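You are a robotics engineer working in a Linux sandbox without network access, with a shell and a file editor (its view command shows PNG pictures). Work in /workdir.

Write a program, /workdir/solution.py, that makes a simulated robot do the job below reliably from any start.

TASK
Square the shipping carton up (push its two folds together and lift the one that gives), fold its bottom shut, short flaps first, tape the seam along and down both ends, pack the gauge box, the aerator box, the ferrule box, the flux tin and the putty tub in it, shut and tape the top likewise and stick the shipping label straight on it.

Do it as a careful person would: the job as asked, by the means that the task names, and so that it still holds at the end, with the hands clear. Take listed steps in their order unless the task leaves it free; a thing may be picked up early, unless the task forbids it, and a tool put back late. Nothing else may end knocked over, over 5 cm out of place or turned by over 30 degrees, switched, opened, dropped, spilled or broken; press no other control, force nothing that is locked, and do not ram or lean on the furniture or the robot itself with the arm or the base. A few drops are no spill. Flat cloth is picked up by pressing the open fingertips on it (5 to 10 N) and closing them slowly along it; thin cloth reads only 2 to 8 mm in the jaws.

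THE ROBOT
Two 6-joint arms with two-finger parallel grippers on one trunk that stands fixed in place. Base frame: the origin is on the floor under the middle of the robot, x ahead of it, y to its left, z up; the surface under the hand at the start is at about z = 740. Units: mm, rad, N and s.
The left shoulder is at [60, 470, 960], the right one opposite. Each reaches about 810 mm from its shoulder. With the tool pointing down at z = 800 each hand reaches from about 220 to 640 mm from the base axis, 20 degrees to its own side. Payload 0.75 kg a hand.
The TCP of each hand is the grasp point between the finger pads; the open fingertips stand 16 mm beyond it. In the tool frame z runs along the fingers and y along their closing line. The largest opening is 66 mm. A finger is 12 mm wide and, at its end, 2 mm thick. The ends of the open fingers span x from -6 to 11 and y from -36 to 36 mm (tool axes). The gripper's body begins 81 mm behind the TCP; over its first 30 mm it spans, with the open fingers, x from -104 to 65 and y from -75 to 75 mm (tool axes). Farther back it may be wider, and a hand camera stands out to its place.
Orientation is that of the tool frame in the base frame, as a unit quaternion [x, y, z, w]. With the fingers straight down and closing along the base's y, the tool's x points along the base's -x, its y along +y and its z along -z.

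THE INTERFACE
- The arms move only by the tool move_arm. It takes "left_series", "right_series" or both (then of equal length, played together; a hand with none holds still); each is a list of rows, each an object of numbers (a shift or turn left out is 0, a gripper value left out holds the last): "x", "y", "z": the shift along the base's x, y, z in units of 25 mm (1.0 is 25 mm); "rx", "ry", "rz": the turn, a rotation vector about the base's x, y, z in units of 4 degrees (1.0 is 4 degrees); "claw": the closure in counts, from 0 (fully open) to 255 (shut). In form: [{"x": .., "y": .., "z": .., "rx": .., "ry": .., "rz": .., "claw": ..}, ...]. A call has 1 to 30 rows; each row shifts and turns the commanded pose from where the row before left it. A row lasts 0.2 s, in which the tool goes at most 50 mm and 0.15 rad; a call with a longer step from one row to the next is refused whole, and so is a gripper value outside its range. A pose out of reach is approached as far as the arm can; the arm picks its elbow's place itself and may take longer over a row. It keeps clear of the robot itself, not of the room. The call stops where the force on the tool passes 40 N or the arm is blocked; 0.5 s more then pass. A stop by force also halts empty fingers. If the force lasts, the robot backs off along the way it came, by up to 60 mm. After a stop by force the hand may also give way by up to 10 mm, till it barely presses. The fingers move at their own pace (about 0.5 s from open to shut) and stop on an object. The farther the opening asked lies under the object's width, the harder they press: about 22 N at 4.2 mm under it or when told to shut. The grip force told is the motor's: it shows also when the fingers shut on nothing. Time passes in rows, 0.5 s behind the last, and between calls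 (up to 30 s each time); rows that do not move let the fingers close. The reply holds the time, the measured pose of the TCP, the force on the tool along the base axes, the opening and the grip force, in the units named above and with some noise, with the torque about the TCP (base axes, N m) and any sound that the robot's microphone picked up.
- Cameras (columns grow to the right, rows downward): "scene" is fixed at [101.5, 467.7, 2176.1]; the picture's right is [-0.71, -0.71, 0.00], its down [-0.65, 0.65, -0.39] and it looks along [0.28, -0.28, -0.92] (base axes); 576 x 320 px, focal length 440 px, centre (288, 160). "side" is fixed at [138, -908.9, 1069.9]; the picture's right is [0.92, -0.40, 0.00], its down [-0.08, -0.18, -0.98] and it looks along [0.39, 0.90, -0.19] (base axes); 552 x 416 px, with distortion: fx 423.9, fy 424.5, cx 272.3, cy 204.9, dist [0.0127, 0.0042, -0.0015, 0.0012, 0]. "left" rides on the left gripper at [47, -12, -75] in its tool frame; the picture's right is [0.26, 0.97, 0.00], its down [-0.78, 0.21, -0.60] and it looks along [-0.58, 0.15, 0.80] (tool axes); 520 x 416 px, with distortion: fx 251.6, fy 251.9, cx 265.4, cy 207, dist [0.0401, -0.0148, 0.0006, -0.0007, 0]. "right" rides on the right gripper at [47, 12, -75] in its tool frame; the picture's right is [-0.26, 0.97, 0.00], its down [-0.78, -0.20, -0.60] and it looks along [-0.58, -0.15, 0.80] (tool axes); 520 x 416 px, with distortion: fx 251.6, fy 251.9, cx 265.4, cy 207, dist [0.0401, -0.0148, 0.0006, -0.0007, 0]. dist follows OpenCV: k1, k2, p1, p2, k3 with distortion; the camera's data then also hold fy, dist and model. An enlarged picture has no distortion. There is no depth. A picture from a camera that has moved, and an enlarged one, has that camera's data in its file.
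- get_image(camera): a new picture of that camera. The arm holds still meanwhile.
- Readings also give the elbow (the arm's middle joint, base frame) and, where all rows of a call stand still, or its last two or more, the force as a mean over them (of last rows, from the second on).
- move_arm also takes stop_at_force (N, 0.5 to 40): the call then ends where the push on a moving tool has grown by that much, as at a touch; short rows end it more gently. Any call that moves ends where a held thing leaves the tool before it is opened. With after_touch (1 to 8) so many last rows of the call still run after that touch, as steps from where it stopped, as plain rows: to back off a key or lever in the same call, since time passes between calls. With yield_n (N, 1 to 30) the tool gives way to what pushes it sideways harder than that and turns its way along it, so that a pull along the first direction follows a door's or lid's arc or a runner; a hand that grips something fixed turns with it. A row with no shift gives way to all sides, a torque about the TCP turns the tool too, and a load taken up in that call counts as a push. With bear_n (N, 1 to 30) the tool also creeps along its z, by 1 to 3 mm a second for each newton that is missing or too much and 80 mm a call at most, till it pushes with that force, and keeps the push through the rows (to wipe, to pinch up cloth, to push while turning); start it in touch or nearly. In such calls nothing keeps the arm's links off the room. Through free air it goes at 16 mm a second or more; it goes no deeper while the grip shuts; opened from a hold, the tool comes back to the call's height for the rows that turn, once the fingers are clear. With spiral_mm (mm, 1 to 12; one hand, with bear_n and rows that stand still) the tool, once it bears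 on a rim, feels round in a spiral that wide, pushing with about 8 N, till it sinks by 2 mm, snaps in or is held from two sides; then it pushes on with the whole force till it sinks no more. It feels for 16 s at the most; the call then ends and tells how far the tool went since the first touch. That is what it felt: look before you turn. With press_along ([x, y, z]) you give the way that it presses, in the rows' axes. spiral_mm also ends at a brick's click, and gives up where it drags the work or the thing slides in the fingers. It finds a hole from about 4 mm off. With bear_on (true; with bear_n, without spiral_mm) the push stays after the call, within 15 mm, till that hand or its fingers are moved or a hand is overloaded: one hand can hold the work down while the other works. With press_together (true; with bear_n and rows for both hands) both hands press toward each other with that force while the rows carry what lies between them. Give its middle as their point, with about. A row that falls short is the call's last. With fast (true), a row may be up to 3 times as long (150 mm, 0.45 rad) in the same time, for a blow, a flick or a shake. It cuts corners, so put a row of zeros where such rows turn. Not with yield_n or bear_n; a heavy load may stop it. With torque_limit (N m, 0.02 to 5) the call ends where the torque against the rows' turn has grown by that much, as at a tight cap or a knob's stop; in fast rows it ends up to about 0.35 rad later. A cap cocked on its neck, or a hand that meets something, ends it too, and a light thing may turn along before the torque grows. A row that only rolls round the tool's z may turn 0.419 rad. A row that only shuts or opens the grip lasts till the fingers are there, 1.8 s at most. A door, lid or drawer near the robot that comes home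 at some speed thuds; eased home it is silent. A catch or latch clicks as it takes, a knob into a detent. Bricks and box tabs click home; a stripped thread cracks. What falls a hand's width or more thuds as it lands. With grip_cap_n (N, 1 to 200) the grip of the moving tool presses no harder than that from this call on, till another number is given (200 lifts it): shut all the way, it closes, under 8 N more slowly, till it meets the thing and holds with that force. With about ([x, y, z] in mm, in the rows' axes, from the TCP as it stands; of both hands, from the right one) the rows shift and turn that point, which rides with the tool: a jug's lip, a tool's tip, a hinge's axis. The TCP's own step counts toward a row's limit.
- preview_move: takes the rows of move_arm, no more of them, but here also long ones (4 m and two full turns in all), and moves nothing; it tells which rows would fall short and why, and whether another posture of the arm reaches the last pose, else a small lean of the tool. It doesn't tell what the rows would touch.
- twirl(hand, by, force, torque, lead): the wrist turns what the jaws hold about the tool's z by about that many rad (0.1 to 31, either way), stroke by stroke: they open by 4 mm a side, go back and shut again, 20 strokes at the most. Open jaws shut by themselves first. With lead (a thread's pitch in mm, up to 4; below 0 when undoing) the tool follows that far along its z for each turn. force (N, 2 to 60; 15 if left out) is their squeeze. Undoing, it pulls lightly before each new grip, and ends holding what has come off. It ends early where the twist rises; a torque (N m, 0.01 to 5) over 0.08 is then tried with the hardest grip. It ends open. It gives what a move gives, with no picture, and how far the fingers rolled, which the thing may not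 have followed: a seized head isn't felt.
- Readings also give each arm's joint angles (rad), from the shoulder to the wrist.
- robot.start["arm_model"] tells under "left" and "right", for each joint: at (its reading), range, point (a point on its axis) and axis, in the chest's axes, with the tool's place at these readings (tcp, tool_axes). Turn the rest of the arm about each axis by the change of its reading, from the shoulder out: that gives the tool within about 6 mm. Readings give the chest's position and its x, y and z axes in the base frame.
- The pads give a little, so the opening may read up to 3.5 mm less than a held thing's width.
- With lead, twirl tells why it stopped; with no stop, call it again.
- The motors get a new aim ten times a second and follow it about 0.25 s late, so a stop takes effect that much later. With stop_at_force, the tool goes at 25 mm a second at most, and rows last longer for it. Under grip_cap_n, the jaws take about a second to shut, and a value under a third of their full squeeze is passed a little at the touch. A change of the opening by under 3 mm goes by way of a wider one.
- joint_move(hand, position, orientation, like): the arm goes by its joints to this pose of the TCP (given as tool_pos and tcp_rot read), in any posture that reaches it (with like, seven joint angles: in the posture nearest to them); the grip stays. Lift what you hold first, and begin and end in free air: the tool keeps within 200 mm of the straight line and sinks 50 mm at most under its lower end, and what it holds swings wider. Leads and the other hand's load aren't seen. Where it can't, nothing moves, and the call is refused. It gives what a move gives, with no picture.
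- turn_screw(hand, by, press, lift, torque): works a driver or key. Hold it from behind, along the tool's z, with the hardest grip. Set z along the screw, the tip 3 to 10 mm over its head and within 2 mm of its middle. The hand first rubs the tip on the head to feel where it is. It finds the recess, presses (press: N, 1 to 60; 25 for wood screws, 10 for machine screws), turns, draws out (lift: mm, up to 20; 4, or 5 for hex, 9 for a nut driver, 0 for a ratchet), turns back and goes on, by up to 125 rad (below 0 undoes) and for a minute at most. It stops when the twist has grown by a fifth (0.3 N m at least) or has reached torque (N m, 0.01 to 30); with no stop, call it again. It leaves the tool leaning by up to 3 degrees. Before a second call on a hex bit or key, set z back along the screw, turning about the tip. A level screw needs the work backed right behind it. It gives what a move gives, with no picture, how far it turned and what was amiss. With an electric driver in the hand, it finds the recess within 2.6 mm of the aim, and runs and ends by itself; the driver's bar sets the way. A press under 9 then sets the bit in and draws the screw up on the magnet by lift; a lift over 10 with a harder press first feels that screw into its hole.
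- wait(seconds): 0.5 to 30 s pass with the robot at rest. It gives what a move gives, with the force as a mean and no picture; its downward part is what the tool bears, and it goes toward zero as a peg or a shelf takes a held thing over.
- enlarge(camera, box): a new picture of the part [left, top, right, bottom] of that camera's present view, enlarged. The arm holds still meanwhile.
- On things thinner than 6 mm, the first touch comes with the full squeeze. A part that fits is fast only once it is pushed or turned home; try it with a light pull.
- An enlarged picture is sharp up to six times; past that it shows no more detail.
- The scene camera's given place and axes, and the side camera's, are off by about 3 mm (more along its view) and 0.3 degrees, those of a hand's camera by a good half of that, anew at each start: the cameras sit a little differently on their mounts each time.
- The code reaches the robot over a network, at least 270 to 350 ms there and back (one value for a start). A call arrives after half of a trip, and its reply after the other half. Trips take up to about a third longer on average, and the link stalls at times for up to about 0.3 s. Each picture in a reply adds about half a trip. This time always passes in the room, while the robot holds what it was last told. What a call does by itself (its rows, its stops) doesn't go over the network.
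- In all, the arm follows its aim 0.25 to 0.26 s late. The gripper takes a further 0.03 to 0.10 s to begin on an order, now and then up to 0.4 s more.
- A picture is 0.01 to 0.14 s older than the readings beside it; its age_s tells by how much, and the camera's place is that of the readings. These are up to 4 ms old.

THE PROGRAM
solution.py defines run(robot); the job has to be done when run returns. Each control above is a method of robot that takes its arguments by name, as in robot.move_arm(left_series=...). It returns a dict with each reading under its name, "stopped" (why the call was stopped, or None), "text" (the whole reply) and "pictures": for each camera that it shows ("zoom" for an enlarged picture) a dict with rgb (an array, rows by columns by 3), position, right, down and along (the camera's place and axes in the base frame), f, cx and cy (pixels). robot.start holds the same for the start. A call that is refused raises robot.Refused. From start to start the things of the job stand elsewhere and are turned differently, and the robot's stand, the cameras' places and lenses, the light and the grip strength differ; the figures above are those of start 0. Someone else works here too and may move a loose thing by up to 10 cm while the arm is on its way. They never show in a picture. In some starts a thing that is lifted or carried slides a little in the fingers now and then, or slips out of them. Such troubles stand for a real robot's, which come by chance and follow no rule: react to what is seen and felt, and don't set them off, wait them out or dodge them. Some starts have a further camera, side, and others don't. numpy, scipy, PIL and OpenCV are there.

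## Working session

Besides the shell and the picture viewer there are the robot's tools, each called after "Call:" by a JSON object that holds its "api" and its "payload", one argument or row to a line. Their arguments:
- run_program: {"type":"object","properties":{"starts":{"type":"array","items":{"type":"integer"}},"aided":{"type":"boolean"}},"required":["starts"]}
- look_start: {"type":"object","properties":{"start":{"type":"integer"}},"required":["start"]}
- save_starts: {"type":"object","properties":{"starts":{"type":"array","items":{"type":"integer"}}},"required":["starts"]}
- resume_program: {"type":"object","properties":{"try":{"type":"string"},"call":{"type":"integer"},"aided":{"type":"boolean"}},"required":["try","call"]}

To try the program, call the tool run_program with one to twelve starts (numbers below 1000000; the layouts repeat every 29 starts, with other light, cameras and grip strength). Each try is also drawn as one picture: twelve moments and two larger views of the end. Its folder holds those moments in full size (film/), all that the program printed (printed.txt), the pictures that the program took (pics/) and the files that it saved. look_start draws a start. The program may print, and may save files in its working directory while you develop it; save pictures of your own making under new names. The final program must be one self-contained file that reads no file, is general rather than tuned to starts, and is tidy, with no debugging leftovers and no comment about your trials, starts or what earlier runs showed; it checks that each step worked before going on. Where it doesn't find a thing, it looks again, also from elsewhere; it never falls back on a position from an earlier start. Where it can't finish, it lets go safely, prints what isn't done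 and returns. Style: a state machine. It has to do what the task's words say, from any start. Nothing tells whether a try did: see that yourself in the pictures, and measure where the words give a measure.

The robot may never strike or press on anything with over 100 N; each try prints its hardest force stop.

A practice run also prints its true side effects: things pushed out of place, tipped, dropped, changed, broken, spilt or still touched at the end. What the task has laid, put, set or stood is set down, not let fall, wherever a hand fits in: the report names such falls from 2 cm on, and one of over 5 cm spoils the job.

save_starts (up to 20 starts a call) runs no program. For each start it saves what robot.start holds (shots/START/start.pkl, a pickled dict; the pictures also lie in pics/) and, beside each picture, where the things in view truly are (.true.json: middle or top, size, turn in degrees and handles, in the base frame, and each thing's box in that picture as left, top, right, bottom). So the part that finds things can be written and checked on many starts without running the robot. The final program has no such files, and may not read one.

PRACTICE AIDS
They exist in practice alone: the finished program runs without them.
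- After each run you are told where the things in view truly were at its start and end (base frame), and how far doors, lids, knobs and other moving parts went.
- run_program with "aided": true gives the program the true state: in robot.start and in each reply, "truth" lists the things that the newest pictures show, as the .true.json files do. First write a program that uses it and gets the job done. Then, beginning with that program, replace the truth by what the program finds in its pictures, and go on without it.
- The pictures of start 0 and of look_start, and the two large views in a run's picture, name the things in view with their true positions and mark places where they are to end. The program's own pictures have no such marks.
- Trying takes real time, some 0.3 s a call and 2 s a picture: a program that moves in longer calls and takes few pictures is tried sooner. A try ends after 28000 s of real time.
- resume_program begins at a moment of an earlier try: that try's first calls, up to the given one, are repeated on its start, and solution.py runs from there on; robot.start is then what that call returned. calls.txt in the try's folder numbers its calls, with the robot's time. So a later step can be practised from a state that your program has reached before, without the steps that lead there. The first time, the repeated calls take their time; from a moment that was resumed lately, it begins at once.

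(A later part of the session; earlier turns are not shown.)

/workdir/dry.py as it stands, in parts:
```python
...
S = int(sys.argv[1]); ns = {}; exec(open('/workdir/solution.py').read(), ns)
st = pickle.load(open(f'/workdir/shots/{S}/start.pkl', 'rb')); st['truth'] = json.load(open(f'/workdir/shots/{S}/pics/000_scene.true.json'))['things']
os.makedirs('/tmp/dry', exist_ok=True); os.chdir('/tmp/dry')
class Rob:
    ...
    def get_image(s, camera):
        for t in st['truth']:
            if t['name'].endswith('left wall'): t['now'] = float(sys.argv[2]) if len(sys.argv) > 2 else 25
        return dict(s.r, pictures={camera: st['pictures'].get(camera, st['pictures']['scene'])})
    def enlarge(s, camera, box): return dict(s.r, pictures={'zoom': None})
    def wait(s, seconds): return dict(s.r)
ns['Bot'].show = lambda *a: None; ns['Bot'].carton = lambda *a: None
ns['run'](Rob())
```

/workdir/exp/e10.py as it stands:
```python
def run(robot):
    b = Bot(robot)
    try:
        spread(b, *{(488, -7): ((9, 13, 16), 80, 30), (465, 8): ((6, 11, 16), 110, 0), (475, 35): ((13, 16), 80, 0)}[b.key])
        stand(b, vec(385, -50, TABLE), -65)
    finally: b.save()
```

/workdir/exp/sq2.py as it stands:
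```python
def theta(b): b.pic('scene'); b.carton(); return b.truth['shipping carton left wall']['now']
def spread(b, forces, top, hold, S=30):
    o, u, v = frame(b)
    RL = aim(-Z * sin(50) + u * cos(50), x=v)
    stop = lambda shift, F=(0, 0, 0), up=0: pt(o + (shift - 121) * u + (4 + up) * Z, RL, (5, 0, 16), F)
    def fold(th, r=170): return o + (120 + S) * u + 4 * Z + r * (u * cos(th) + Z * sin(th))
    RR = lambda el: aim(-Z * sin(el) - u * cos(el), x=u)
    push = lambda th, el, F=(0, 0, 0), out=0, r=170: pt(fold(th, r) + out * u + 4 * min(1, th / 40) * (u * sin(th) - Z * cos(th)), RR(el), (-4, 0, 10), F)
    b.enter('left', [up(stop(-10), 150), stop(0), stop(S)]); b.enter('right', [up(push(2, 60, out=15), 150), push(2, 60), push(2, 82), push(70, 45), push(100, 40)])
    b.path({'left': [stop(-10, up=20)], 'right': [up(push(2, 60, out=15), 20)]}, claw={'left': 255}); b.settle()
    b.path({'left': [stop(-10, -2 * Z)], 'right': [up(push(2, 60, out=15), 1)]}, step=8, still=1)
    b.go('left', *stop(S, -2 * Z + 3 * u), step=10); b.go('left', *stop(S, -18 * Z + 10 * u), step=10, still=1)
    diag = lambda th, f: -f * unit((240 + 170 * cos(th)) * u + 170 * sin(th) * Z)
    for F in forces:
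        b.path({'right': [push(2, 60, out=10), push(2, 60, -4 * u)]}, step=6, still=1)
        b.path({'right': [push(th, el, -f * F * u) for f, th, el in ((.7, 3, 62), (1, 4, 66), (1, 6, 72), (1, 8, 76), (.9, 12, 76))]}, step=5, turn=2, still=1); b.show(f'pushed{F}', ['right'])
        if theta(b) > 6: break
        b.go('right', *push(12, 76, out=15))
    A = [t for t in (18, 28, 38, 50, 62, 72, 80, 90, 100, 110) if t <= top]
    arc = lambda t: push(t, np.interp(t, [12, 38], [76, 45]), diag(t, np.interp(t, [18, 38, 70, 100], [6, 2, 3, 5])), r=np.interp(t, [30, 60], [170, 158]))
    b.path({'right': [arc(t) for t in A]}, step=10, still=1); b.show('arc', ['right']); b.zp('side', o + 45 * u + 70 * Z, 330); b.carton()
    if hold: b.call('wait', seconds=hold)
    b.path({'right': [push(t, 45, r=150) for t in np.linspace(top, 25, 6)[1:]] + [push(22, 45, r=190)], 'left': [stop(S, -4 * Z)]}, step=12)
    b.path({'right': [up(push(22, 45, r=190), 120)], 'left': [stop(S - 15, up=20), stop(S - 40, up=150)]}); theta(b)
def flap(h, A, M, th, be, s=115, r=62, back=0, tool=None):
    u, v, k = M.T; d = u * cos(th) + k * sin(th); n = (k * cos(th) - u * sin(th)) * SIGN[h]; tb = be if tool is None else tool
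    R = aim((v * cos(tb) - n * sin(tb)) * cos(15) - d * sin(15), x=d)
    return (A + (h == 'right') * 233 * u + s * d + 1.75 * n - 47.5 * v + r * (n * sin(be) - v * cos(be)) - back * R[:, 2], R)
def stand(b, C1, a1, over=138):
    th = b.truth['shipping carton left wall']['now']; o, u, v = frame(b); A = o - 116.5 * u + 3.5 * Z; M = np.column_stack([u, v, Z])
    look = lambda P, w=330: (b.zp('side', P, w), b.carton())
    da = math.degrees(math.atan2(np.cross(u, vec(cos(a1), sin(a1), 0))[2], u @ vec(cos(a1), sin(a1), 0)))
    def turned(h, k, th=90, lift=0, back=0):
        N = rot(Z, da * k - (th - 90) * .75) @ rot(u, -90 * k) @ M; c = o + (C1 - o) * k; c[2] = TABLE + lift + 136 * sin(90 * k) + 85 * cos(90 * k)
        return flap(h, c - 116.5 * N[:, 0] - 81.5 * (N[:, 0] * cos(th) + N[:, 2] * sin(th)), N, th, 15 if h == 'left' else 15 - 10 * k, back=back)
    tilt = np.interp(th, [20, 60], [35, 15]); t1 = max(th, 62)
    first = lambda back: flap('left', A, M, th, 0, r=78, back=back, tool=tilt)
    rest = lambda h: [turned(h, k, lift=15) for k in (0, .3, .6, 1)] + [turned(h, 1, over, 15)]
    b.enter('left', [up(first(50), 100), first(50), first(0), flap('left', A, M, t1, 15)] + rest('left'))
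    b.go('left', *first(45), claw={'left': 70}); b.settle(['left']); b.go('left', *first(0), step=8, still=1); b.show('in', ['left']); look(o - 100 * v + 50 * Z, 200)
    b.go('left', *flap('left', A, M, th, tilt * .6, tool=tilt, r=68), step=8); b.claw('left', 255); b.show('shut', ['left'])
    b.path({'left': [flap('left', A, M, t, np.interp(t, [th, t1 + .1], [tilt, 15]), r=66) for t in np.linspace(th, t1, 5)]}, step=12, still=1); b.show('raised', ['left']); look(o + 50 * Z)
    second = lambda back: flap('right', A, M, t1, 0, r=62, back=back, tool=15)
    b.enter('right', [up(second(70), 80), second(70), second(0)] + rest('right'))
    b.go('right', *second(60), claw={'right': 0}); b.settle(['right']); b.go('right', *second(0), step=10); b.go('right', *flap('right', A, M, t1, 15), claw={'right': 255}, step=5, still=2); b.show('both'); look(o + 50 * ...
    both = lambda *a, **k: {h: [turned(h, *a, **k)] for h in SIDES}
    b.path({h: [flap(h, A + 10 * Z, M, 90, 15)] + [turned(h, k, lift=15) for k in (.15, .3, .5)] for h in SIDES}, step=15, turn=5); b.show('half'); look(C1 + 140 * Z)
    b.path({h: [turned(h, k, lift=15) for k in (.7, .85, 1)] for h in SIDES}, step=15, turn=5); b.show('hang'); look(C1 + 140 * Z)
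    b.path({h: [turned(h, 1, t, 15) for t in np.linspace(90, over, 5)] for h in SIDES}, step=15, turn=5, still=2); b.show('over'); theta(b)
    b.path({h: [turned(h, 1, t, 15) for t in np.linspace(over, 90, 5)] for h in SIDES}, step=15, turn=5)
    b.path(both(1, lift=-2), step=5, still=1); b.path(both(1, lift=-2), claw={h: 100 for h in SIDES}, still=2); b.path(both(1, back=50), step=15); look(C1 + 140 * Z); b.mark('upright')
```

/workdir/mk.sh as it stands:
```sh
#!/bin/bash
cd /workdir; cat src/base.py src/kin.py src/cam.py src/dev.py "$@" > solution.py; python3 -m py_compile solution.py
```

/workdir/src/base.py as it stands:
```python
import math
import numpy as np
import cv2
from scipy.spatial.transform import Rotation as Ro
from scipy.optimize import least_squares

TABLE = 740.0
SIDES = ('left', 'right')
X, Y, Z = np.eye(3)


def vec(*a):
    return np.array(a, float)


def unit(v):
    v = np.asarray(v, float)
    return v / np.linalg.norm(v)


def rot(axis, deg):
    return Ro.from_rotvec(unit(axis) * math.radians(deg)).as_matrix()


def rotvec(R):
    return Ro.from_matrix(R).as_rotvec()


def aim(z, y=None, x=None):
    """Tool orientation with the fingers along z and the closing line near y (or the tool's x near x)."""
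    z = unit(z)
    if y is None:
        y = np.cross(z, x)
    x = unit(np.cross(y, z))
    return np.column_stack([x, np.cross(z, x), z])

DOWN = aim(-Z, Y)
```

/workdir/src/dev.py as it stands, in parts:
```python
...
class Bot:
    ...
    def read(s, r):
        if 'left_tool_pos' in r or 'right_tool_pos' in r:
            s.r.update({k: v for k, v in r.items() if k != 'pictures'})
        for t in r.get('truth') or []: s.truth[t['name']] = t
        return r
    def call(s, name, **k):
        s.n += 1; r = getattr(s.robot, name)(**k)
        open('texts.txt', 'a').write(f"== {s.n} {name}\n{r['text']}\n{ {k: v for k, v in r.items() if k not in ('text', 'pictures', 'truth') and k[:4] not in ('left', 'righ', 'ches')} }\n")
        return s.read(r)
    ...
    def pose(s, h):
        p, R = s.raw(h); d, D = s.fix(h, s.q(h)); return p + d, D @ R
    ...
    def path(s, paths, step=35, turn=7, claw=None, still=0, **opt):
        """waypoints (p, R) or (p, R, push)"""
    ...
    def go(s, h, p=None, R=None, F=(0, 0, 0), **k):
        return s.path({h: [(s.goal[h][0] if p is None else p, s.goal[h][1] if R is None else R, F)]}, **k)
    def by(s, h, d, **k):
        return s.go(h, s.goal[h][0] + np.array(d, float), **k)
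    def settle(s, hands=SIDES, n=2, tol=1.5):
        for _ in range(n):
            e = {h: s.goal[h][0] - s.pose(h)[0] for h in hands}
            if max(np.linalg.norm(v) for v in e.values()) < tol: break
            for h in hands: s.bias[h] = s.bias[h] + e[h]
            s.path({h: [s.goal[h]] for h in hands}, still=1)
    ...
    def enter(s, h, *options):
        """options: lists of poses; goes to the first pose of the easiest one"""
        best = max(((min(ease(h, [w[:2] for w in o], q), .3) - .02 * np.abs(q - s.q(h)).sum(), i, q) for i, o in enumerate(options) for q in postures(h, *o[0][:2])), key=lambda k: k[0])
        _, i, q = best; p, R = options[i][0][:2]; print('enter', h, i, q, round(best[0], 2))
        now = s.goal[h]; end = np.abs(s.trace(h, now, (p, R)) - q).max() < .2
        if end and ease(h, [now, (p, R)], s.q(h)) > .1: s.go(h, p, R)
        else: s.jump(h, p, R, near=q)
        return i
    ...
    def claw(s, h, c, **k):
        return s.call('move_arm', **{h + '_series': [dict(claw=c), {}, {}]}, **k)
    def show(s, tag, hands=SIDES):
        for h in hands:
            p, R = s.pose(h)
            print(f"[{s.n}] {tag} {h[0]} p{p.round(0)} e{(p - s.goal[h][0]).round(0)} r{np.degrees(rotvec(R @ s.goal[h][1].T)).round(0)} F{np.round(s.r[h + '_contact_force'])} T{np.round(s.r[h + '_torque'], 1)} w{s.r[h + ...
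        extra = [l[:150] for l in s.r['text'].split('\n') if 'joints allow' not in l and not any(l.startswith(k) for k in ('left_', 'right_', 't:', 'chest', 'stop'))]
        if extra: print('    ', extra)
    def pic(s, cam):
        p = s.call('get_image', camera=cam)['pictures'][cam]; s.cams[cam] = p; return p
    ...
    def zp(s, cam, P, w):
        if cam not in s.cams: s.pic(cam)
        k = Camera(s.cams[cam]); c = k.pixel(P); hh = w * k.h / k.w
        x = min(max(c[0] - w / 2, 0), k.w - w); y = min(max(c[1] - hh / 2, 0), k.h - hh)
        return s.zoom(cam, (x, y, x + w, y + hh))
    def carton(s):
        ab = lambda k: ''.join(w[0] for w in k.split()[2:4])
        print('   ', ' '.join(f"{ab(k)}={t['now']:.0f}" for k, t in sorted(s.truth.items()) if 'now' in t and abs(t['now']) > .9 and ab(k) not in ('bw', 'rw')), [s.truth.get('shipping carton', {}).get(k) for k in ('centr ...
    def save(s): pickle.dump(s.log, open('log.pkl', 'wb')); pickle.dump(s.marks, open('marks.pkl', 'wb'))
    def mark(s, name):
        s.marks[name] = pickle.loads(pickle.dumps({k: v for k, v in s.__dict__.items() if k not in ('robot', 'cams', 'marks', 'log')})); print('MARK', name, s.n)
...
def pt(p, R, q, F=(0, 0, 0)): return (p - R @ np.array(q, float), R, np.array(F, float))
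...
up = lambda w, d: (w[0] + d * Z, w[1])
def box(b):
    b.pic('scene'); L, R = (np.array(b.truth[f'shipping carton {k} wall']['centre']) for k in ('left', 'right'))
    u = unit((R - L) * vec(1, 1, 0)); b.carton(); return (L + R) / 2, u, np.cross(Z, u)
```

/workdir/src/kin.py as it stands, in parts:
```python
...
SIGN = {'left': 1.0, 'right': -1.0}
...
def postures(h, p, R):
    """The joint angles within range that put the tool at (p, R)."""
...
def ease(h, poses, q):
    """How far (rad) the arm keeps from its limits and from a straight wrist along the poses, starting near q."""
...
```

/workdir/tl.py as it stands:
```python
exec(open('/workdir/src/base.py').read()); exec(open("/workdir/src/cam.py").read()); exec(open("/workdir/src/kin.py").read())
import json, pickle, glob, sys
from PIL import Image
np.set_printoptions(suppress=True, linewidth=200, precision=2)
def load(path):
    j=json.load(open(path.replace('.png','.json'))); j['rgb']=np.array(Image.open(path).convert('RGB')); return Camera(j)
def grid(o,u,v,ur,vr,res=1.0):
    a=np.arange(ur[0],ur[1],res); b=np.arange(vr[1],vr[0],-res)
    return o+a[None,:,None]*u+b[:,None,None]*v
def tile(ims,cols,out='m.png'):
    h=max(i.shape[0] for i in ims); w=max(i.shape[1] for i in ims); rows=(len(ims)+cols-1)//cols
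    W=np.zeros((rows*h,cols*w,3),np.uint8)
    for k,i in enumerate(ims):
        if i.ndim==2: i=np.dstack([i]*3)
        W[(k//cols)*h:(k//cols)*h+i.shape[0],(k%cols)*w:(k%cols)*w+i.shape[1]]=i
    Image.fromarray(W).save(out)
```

```bash
cd /workdir; python3 - <<'EOF'
s=open('exp/sq2.py').read()
s=s.replace("15 if h == 'left' else 15 - 10 * k","15 + 15 * k if h == 'left' else 15 - 5 * k")
open('exp/sq2.py','w').write(s)
EOF
sed -i 's/vec(385, -50, TABLE), -65/vec(375, -115, TABLE), -75/' exp/e10.py
./mk.sh exp/sq2.py exp/e9.py exp/e10.py; for s in 15 18 7; do python3 dry.py $s; done
```

```text
enter left 0 [ 0.47  0.48  1.57 -2.33 -0.88  0.06] 0.18
enter right 0 [ 0.05  0.43  1.58  0.57  1.2  -1.81] 0.19
enter left 0 [ 1.37  0.63  1.39 -1.04  1.22 -2.48] 0.16
enter right 0 [ 1.15  0.19  2.67  0.78 -1.26 -2.86] -1.12
JUMP right [ 388.58 -163.62  857.46] [ 0.96  0.55  2.39  0.69 -1.18 -3.09] [ 0.99  0.52  2.36 -2.39  1.16 -0.07]
JUMP right [ 368.66 -219.19  999.04] [ 0.54  0.33  1.37  0.24  1.73 -3.1 ] [ 0.56  0.31  1.39 -2.91 -1.67  0.03]
JUMP right [ 451.63 -233.99 1019.22] [ 0.43  0.52  1.04 -2.88 -1.8   0.15] [ 0.42  0.53  0.97  0.26  1.9  -2.99]
MARK upright 45
enter left 0 [ 0.42  0.52  1.51 -2.35 -1.03 -0.08] 0.17
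enter right 0 [ 0.1   0.17  1.98  0.63  0.97 -1.73] 0.18
enter left 0 [ 1.38  0.43  1.75 -1.15  1.04 -2.39] 0.16
enter right 0 [ 1.5   0.28  2.48  1.32 -1.35 -3.04] -1.12
JUMP right [ 341.02 -139.9   852.18] [ 1.29  0.62  2.28  1.08 -1.32 -3.03] [ 1.3   0.6   2.25 -2.02  1.23 -0.03]
MARK upright 45
enter left 0 [ 0.38  0.44  1.65 -2.31 -0.94 -0.08] 0.18
enter right 0 [ 0.15  0.34  1.73  0.6   1.07 -1.72] 0.19
enter left 0 [ 1.37  0.45  1.71 -1.11  1.11 -2.37] 0.17
enter right 0 [ 1.35  0.27  2.5   1.07 -1.27 -3.  ] -1.12
JUMP right [ 367.28 -124.92  852.18] [ 1.15  0.62  2.27  0.85 -1.23 -3.06] [ 1.17  0.59  2.24 -2.23  1.18 -0.05]
MARK upright 44
```

```bash
cd /workdir; cat > t8.py <<'EOF'
from tl import *
sin = lambda a: math.sin(math.radians(a)); cos = lambda a: math.cos(math.radians(a))
def flap(h, A, M, th, be, tau, fl, s=100, r=62, back=0):
    u, v, k = M.T; d = u * cos(th) + k * sin(th); n = (k * cos(th) - u * sin(th)) * SIGN[h]
    R = aim((v * cos(be) - n * sin(be)) * cos(tau) - d * sin(tau), x=-d * fl)
    return (A + (h == 'right') * 233 * u + s * d + 1.75 * n - 47.5 * v + r * (n * sin(be) - v * cos(be)) - back * R[:, 2], R)
def plan(h, o, a0, C1, a1, be, be1, tau, fl, over=135):
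    u = vec(cos(a0), sin(a0), 0); v = np.cross(Z, u); M = np.column_stack([u, v, Z]); A = o - 116.5 * u + 3.5 * Z
    def turned(k, th=90, lift=15, yaw=0):
        N = rot(Z, (a1 - a0) * k + yaw) @ rot(u, -90 * k) @ M; c = o + (C1 - o) * k; c[2] = TABLE + lift + 136 * sin(90 * k) + 85 * cos(90 * k) * sin(th)
        return flap(h, c - 116.5 * N[:, 0] - 81.5 * (N[:, 0] * cos(th) + N[:, 2] * sin(th)), N, th, be + (be1 - be) * min(1, 2 * k), tau, fl)
    P = [flap(h, A, M, 24, 35, tau, fl, back=50), flap(h, A, M, 24, 35, tau, fl), flap(h, A, M, 62, be, tau, fl)] if h == 'left' else [flap(h, A, M, 62, be, tau, fl, back=60), flap(h, A, M, 62, be, tau, fl)]
    P += [turned(k, t) for k, t in ((0.15, 62), (.3, 62), (.6, 70), (1, 90))] + [turned(1, over, yaw=-30)]
    return max([ease(h, P, q) for q in postures(h, *P[0])] + [-1])
for x0, y0, a0 in ((440, -40, -90), (490, -40, -90), (440, 0, -90), (440, -80, -90), (440, -40, -75), (440, -40, -105)):
  for h in SIDES:
    res = sorted(((round(float(plan(h, vec(x0, y0, 740), a0, vec(385, -100, 740), -80, be, be1, tau, 1)), 2), be, be1, tau) for be in (0, 15, 30) for be1 in (0, 15, 30) for tau in (0, 15, 30)), reverse=True)
    print(x0, y0, a0, h, res[:7])
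EOF
OMP_NUM_THREADS=1 python3 t8.py | sed 's/np.float64//g'
```

```text
440 -40 -90 left [(0.51, 30, 15, 0), (0.45, 15, 30, 0), (0.45, 15, 15, 0), (0.44, 30, 30, 15), (0.44, 15, 30, 15), (0.38, 30, 30, 0), (0.37, 30, 15, 15)]
440 -40 -90 right [(0.0, 15, 30, 0), (0.0, 0, 30, 0), (-0.03, 30, 15, 30), (-0.03, 0, 30, 15), (-0.06, 0, 30, 30), (-1.0, 30, 30, 30), (-1.0, 30, 30, 15)]
490 -40 -90 left [(0.48, 30, 15, 0), (0.43, 15, 30, 0), (0.43, 15, 15, 0), (0.39, 30, 30, 15), (0.39, 15, 30, 15), (0.37, 30, 15, 15), (0.37, 15, 15, 15)]
490 -40 -90 right [(0.03, 30, 30, 30), (0.01, 0, 30, 15), (-0.03, 0, 30, 0), (-0.07, 0, 30, 30), (-1.0, 30, 30, 15), (-1.0, 30, 30, 0), (-1.0, 30, 15, 30)]
440 0 -90 left [(0.55, 30, 15, 0), (0.53, 15, 30, 15), (0.5, 15, 15, 0), (0.45, 30, 30, 15), (0.45, 15, 30, 0), (0.42, 30, 30, 30), (0.42, 15, 30, 30)]
440 0 -90 right [(0.05, 0, 30, 0), (0.04, 15, 30, 0), (-0.03, 30, 15, 30), (-1.0, 30, 30, 30), (-1.0, 30, 30, 15), (-1.0, 30, 30, 0), (-1.0, 30, 15, 15)]
440 -80 -90 left [(0.42, 30, 30, 0), (0.42, 30, 15, 0), (0.38, 15, 30, 0), (0.38, 15, 15, 0), (0.32, 30, 30, 15), (0.32, 30, 15, 15), (0.32, 15, 30, 15)]
440 -80 -90 right [(0.06, 30, 30, 30), (0.02, 0, 30, 15), (-0.04, 0, 30, 0), (-1.0, 30, 30, 15), (-1.0, 30, 30, 0), (-1.0, 30, 15, 30), (-1.0, 30, 15, 15)]
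440 -40 -75 left [(0.35, 30, 30, 0), (0.35, 30, 15, 0), (0.31, 15, 30, 0), (0.31, 15, 15, 0), (0.23, 30, 30, 15), (0.23, 30, 15, 15), (0.23, 15, 30, 15)]
440 -40 -75 right [(0.27, 30, 30, 30), (0.21, 30, 15, 30), (0.15, 15, 30, 30), (0.08, 30, 30, 15), (-0.05, 0, 15, 30), (-0.06, 15, 0, 30), (-1.0, 30, 30, 0)]
440 -40 -105 left [(0.51, 15, 15, 0), (0.47, 15, 30, 30), (0.47, 0, 30, 30), (0.47, 0, 30, 15), (0.42, 15, 30, 15), (0.37, 15, 15, 15), (0.37, 0, 30, 0)]
440 -40 -105 right [(0.03, 30, 30, 15), (-1.0, 30, 30, 30), (-1.0, 30, 30, 0), (-1.0, 30, 15, 30), (-1.0, 30, 15, 15), (-1.0, 30, 15, 0), (-1.0, 30, 0, 30)]
```

```bash
cd /workdir; python3 - <<'EOF'
s=open('exp/sq2.py').read()
s=s.replace("def flap(h, A, M, th, be, s=115, r=62, back=0, tool=None):","def flap(h, A, M, th, be, s=110, r=62, back=0, tool=None, tau=None):")
s=s.replace("R = aim((v * cos(tb) - n * sin(tb)) * cos(15) - d * sin(15), x=d)","fl = -1 if h == 'right' and tau is None else 1; tau = (17 if h == 'right' else 0) if tau is None else tau\n    R = aim((v * cos(tb) - n * sin(tb)) * cos(tau) - d * sin(tau), x=-d * fl)")
s=s.replace("(th - 90) * .75","(th - 90) * .9").replace("15 + 15 * k if h == 'left' else 15 - 5 * k","15 + 5 * k if h == 'left' else 15 - 5 * k")
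s+='''
def place(b, C1, a1):
    C, u, v = box(b); th = b.truth['shipping carton left wall']['now']; da = math.degrees(math.atan2(np.cross(u, vec(cos(a1), sin(a1), 0))[2], u @ vec(cos(a1), sin(a1), 0)))
    def at(h, k, be, lift=0, back=0):
        uu = rot(Z, da * k) @ u; N = np.column_stack([uu, -Z, np.cross(Z, uu)]); t = th + (90 - th) * k; c = C + k * (C1 - C) * vec(1, 1, 0) + lift * Z
        return flap(h, c - 116.5 * uu - 81.5 * (uu * cos(t) + N[:, 2] * sin(t)), N, t, be, s=81.5, back=back, tau=-10)
    for h in SIDES: b.enter(h, [at(h, 0, 15, back=55), at(h, 0, 15), at(h, 1, 20)])
    b.path({h: [at(h, 0, 12, back=45)] for h in SIDES}, claw={h: 0 for h in SIDES}); b.settle(); b.path({h: [at(h, 0, 12)] for h in SIDES}, step=10); b.path({h: [at(h, 0, 12)] for h in SIDES}, claw={h: 255 for h in SIDES}, still=3); b.show('regrip')
    b.path({h: [at(h, 0, 15, 12), at(h, 1, 20, 12), at(h, 1, 20, -2)] for h in SIDES}, step=12, turn=4, still=1); b.path({h: [at(h, 1, 20, -2)] for h in SIDES}, claw={h: 50 for h in SIDES}, still=2)
    b.path({h: [at(h, 1, 20, back=50)] for h in SIDES}, step=15); b.zp('side', C1 + 140 * Z, 300); b.carton(); b.mark('placed')
'''
open('exp/sq2.py','w').write(s)
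EOF
sed -i 's/stand(b, vec(375, -115, TABLE), -75)/stand(b, vec(380, -30, TABLE), -92); place(b, vec(390, -125, TABLE), -70)/' exp/e10.py
./mk.sh exp/sq2.py exp/e9.py exp/e10.py; for s in 15 18 7; do python3 dry.py $s 2>&1 | sed '/MARK upright/q'; done
```

```text
enter left 0 [ 0.47  0.48  1.57 -2.33 -0.88  0.06] 0.18
enter right 0 [ 0.05  0.43  1.58  0.57  1.2  -1.81] 0.19
enter left 0 [ 1.36  0.48  1.75 -1.37  0.95  0.99] 0.08
enter right 0 [ 1.13  0.17  2.67 -2.38  1.21  0.27] 0.14
MARK upright 45
enter left 0 [ 0.42  0.52  1.51 -2.35 -1.03 -0.08] 0.17
enter right 0 [ 0.1   0.17  1.98  0.63  0.97 -1.73] 0.18
enter left 0 [ 1.35  0.32  2.04 -1.57  0.81  1.14] -0.09
enter right 0 [ 1.49  0.26  2.48 -1.84  1.31  0.09] 0.16
JUMP left [371.7  152.42 863.04] [ 1.09  0.65  2.34 -2.3   1.41  2.97] [ 1.07  0.66  2.36  0.82 -1.51 -0.08]
JUMP left [ 393.68  117.93 1020.18] [ 0.83  0.04  1.75  3.11 -0.82 -2.36] [0.8  0.08 1.69 0.06 0.84 0.72]
MARK upright 45
enter left 0 [ 0.38  0.44  1.65 -2.31 -0.94 -0.08] 0.18
enter right 0 [ 0.15  0.34  1.73  0.6   1.07 -1.72] 0.19
enter left 0 [ 1.36  0.34  2.01 -1.49  0.89  1.13] -0.07
enter right 0 [ 1.34  0.25  2.5  -2.09  1.22  0.14] 0.16
MARK upright 44
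```

```bash
cd /workdir; python3 - <<'EOF'
s=open('exp/sq2.py').read()
s=s.replace("def turned(h, k, th=90, lift=0, back=0):\n        N = rot(Z, da * k - (th - 90) * .9)","def turned(h, k, th=None, lift=0, back=0):\n        th = np.interp(k, [.3, .6, 1], [t1, max(t1, 70), 90]) if th is None else th\n        N = rot(Z, da * k - max(0, th - 90) * .9)")
s=s.replace("136 * sin(90 * k) + 85 * cos(90 * k)","136 * sin(90 * k) + 85 * cos(90 * k) * sin(th)").replace("c = o + (C1 - o) * k;","c = (o + 81.5 * u * cos(t1)) * (1 - k) + C1 * k;")
s=s.replace("[flap(h, A + 10 * Z, M, 90, 15)] + [turned(h, k, lift=15) for k in (.15, .3, .5)]","[turned(h, k, lift=15) for k in (0, .15, .3, .5)]").replace("hold, S=30","hold, S=50")
open('exp/sq2.py','w').write(s)
s=open('dry.py').read()
s=s.replace("        return dict(s.r, pictures={camera","        return dict(s.r, pictures={camera").replace("ns['Bot'].show","""_box = ns['box']; ns['box'] = lambda b: (np.array(eval(os.environ.get('BOX', '380,-30,876')), float), ns['rot'](ns['Z'], float(os.environ.get('YAW', -90))) @ ns['X'], ns['rot'](ns['Z'], float(os.environ.get('YAW', -90))) @ ns['Y'])
ns['Bot'].show""")
open('dry.py','w').write(s)
EOF
./mk.sh exp/sq2.py exp/e9.py exp/e10.py; for s in 15 18 7; do python3 dry.py $s 2>&1 | sed '/MARK upright/q' | tail -n +3; done;  python3 dry.py 15 85 | tail -4
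```

```text
enter left 0 [ 1.36  0.48  1.75 -1.37  0.95  0.99] 0.2
enter right 0 [ 1.13  0.17  2.67 -2.38  1.21  0.27] 0.08
MARK upright 45
enter left 0 [ 1.35  0.32  2.04 -1.57  0.81  1.14] 0.19
enter right 0 [ 1.49  0.26  2.48 -1.84  1.31  0.09] 0.16
MARK upright 45
enter left 0 [ 1.36  0.34  2.01 -1.49  0.89  1.13] 0.2
enter right 0 [ 1.34  0.25  2.5  -2.09  1.22  0.14] 0.16
MARK upright 44
MARK upright 45
enter left 0 [0.81 0.17 1.46 0.08 1.2  0.73] 0.28
enter right 0 [0.74 0.02 1.66 0.05 1.15 0.84] 0.18
MARK placed 56
```

```bash
cd /workdir; cat > exp/e9.py <<'EOF'
def short2(b, test=False, top=132):
    C, u, v = box(b); H = C[2] + 47; look = lambda: (b.pic('scene'), b.carton())
    def at(h, a, r=66, back=0):
        sg = SIGN[h]; i = sg * u; el = np.interp(a, [0, 60, 100, 135], [35, 45, 58, 72]); R = aim(i * cos(el) - Z * sin(el), x=-(i * sin(el) + Z * cos(el)))
        return pt(vec(C[0], C[1], H) - 118 * i + r * (Z * cos(a) + i * sin(a)) + 4 * (Z * sin(a) - i * cos(a)) - back * R[:, 2], R, (4, 0, 16))
    for h in SIDES: b.enter(h, [up(at(h, -15, back=30), 60), at(h, 0), at(h, 90), at(h, top)])
    b.path({h: [at(h, -15, back=15)] for h in SIDES}, claw={h: 200 for h in SIDES}); b.settle()
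    sweep = lambda A: b.path({h: [at(h, t) for t in A] for h in SIDES}, step=20, still=1)
    if test:
        sweep([0, 25, 50, 75, 100, 100, 75, 50, 25]); print('quick'); look()
        sweep([50, 75, 100]); look(); b.call('wait', seconds=30); sweep([75, 50, 25]); print('30 s'); look()
    sweep([0, 25, 50, 75, 100, 115, top]); look(); sweep([115, 100, 75, 50])
    b.path({h: [at(h, 50, back=100)] for h in SIDES}); look(); b.mark('short')
def longs(b, top=90):
    C, u, v = box(b); H = C[2] + 50.7; look = lambda: (b.zp('side', C + 50 * Z, 220), b.carton()); O = vec(C[0], C[1], H)
    def at(h, a, r=60, out=0, back=0):
        sg = SIGN[h]; i = -sg * v; R = aim(sg * u * cos(45) - Z * sin(45), x=-(sg * u * sin(45) + Z * cos(45)))
        return pt(O - 83 * i + r * (Z * cos(a) + i * sin(a)) + (5 + out + 12 * max(0, cos(a)) ** 2) * (Z * sin(a) - i * cos(a)) - back * R[:, 2] - sg * 20 * u, R, (5, 0, 16))
    for h in SIDES: b.enter(h, [up(at(h, 0, out=15), 60), at(h, 0), at(h, 90)])
    b.path({h: [at(h, 0, out=10)] for h in SIDES}, claw={h: 255 for h in SIDES}); b.settle()
    for A in ((0, 15, 30, 45), (60, 75, top)):
        b.path({h: [at(h, t) for t in A] for h in SIDES}, step=8, still=1); b.show(f'long{A[-1]}'); look()
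    b.path({h: [at(h, 70), at(h, 45), at(h, 35), up(at(h, 35), 60)] for h in SIDES}, step=12); look(); b.mark('long')
def hold(b):
    C, u, v = box(b); H = C[2] + 54.2; O = vec(C[0], C[1], H); R = aim(u * cos(45) - Z * sin(45), x=-(u * sin(45) + Z * cos(45)))
    b.by('right', 60 * Z - 60 * Y)
    at = lambda z, F=0: pt(O - 65 * u + z * Z, R, (11, 0, 16), -F * Z)
    b.go('left', *at(90), claw={'left': 0}); b.settle(['left']); b.go('left', *at(0, 6), step=8, still=1); b.show('hold', ['left']); b.zp('side', C + 50 * Z, 220); b.carton(); b.mark('hold')
def take_gun(b, gam=52):
    h = 'right'; g = vec(cos(10), sin(10), 0); R = aim(-Z * sin(gam) + g * cos(gam), x=-g); b.enter(h, [(vec(400, -500, 960), R), (vec(400, -500, 770), R)]); b.pic('scene')
    H = np.array(b.truth['red tape gun']['handles'][0]); P = H + 40 * g - 4 * Z
    b.go(h, P - R[:, 2] * 30 + 50 * Z, R, claw={h: 0}); b.settle([h]); b.go(h, P, step=10); b.settle([h]); b.claw(h, 255); b.show('shut', [h])
    b.by(h, (0, 0, 200), step=15, still=3); b.pic('scene'); t = b.truth['red tape gun']
    p1, R1 = b.pose(h); G = rot(Z, t['yaw']) @ rot(Y, t['tilt']); b.point[h] = R1.T @ (np.array(t['centre']) + G @ vec(141.5, -50.5, 0) - p1); b.mem['Gt'] = R1.T @ G; print(b.point[h]); b.mark('gun')
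def gunpose(b, c, t, phi, F=(0, 0, 0)):
    w = np.cross(Z, t); gu = rot(w, -phi) @ -Z; R = np.column_stack([gu, np.cross(w, gu), w]) @ b.mem['Gt'].T
    return (c - R @ b.point['right'], R, np.array(F, float))
def tape(b, p0=-22):
    h = 'right'; C, u, v = box(b); O = vec(C[0], C[1], C[2] + 54.2); t = -u
    P = lambda s, z, phi, F=(0, 0, 0): gunpose(b, O + s * t + z * Z, t, phi, F)
    def look(s, w=170):
        b.show('', [h]); b.zp('side', O + s * t, w); b.carton(); print('   ', {k: (v if 'gun' not in k else (v['centre'], v['yaw'], v['tilt'])) for k, v in b.truth.items() if 'tape' in k})
    b.enter(h, [P(-200, -20, p0), P(-150, -50, p0), P(-134, 12, p0), P(-30, 12, -30), P(132, 5, -45), P(135, -55, -45), P(150, -55, -10)])
    b.go(h, *P(-160, -50, p0)); b.settle([h]); look(-130)
    b.go(h, *P(-134, -50, p0, 3 * t), step=4, still=3); look(-130)
    b.go(h, *P(-134, -5, p0, 3 * t), step=4, still=1); look(-130)
    b.path({h: [P(-131, 8, p0, 2 * t - 2 * Z), P(-122, 12, p0, -4 * Z), P(-60, 12, p0, -4 * Z)]}, step=4, still=1); look(-100)
    b.go(h, *P(-30, 12, p0, -4 * Z), step=4, still=1); b.mark('half')
    b.path({'left': [up(b.goal['left'], 20), (b.goal['left'][0] + 150 * t + 30 * Z, b.goal['left'][1])]}); look(-40)
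    b.go(h, *P(110, 12, -35, -4 * Z), step=5, still=1); look(40, 230)
    b.path({h: [P(125, 10, -45, -2 * Z), P(133, -5, -45), P(133, -55, -45)]}, step=4, still=1); look(60, 230)
    b.go(h, *P(148, -58, -10), step=4, turn=3, still=1); look(60, 230)
    b.go(h, *P(190, 0, -10), step=6, still=1); look(60, 230); b.zp('scene', O, 200)
EOF
cat > exp/e10.py <<'EOF'
def run(robot):
    b = Bot(robot); k = [(488, -7), (465, 8), (475, 35)].index(b.key)
    try:
        spread(b, *[((9, 13, 16), 80, 30), ((6, 11, 16), 110, 0), ((13, 16), 80, 0)][k])
        stand(b, vec(380, -30, TABLE), -92)
        if abs(b.truth['shipping carton']['tilt'] - 90) > 10 and not DRY: return
        place(b, vec(390, -125, TABLE), -70); short2(b, k == 0); longs(b); hold(b); take_gun(b, (88, 75, 88)[k]); tape(b)
    finally: b.save()
DRY = False
EOF
sed -i "s/^ns\['run'\]/ns['DRY'] = True; ns['run']/" dry.py
python3 - <<'EOF'
s=open('/workdir/dry.py').read()
s=s.replace("        return dict(s.r, pictures={camera","""        if s.r['right_tool_pos'][2] > 900 and s.r['right_tool_pos'][1] < -400 and s.r['right_tool_pos'][0] != 400:
            for t in st['truth']:
                if 'gun' in t['name']: t['centre'][2] = 969
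        return dict(s.r, pictures={camera""")
s=s.replace("st['truth'] = json.load(open(f'/workdir/shots/{S}/pics/000_scene.true.json'))['things']","st['truth'] = sum((json.load(open(f))['things'] for f in __import__('glob').glob(f'/workdir/shots/{S}/pics/*.true.json')), [])")
open('/workdir/dry.py','w').write(s)
EOF
./mk.sh exp/sq2.py exp/e9.py exp/e10.py; for s in 15 18; do BOX=390,-125,876 YAW=-70 python3 dry.py $s 85 2>&1 | sed -n '/MARK placed/,$p' | grep -v "{'red"; done
```

```text
MARK placed 56
enter left 0 [ 0.91 -0.    1.81  0.59  0.47 -0.72] 0.1
enter right 0 [ 0.06  0.31  1.39  0.92  1.73 -1.84] 0.23
quick
30 s
MARK short 73
enter left 0 [ 0.81  0.83  0.46  0.32  1.14 -0.44] 0.1
enter right 0 [ 0.48 -0.12  1.9   0.81  1.33 -1.63] 0.26
MARK long 84
MARK hold 90
enter right 0 [-0.09 -0.03  1.94  0.01  1.19 -0.27] 0.23
Traceback (most recent call last):
  File "/workdir/dry.py", line 31, in <module>
    ns['DRY'] = True; ns['run'](Rob())
                      ~~~~~~~~~^^^^^^^
  File "<string>", line 447, in run
  File "<string>", line 418, in take_gun
KeyError: 'red tape gun'
MARK placed 56
enter left 0 [ 0.91 -0.    1.81  0.59  0.47 -0.72] 0.11
enter right 0 [ 0.06  0.31  1.39  0.92  1.73 -1.84] 0.23
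MARK short 66
enter left 0 [ 0.81  0.83  0.46  0.32  1.14 -0.44] 0.1
enter right 0 [ 0.48 -0.12  1.9   0.81  1.33 -1.63] 0.27
MARK long 77
MARK hold 83
enter right 0 [-0.13 -0.15  2.11  0.1   0.94 -0.36] 0.09
Traceback (most recent call last):
  File "/workdir/dry.py", line 31, in <module>
    ns['DRY'] = True; ns['run'](Rob())
                      ~~~~~~~~~^^^^^^^
  File "<string>", line 447, in run
  File "<string>", line 418, in take_gun
KeyError: 'red tape gun'
```

```bash
cd /workdir; sed -i "s/(vec(400, -500, 770), R)\]); b.pic('scene')/(vec(400, -500, 770), R)]); b.pic(h)/; s/step=15, still=3); b.pic('scene'); t = /step=15, still=3); b.pic(h); t = /" exp/e9.py
sed -i "s/^os.makedirs/st['truth'].append(dict(name='red tape gun', centre=[444, -441, 769], yaw=10, tilt=0, handles=[[355, -474, 769]]))\nos.makedirs/" dry.py
./mk.sh exp/sq2.py exp/e9.py exp/e10.py; for s in 15 18; do BOX=390,-125,876 YAW=-70 python3 dry.py $s 85 2>&1 | sed -n '/MARK hold/,$p' | grep -v "{'red"; done
```

```text
MARK hold 90
enter right 0 [-0.09 -0.03  1.94  0.01  1.19 -0.27] 0.23
[-194.24  -32.95   13.26]
MARK gun 101
enter right 0 [ 0.59 -0.28  2.39 -2.63  0.54 -0.82] 0.19
MARK half 113
MARK hold 83
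enter right 0 [-0.13 -0.15  2.11  0.1   0.94 -0.36] 0.09
[-186.68  -32.95   56.14]
MARK gun 94
enter right 0 [ 0.65 -0.31  2.26 -1.8   0.4  -1.61] 0.21
MARK half 106
```

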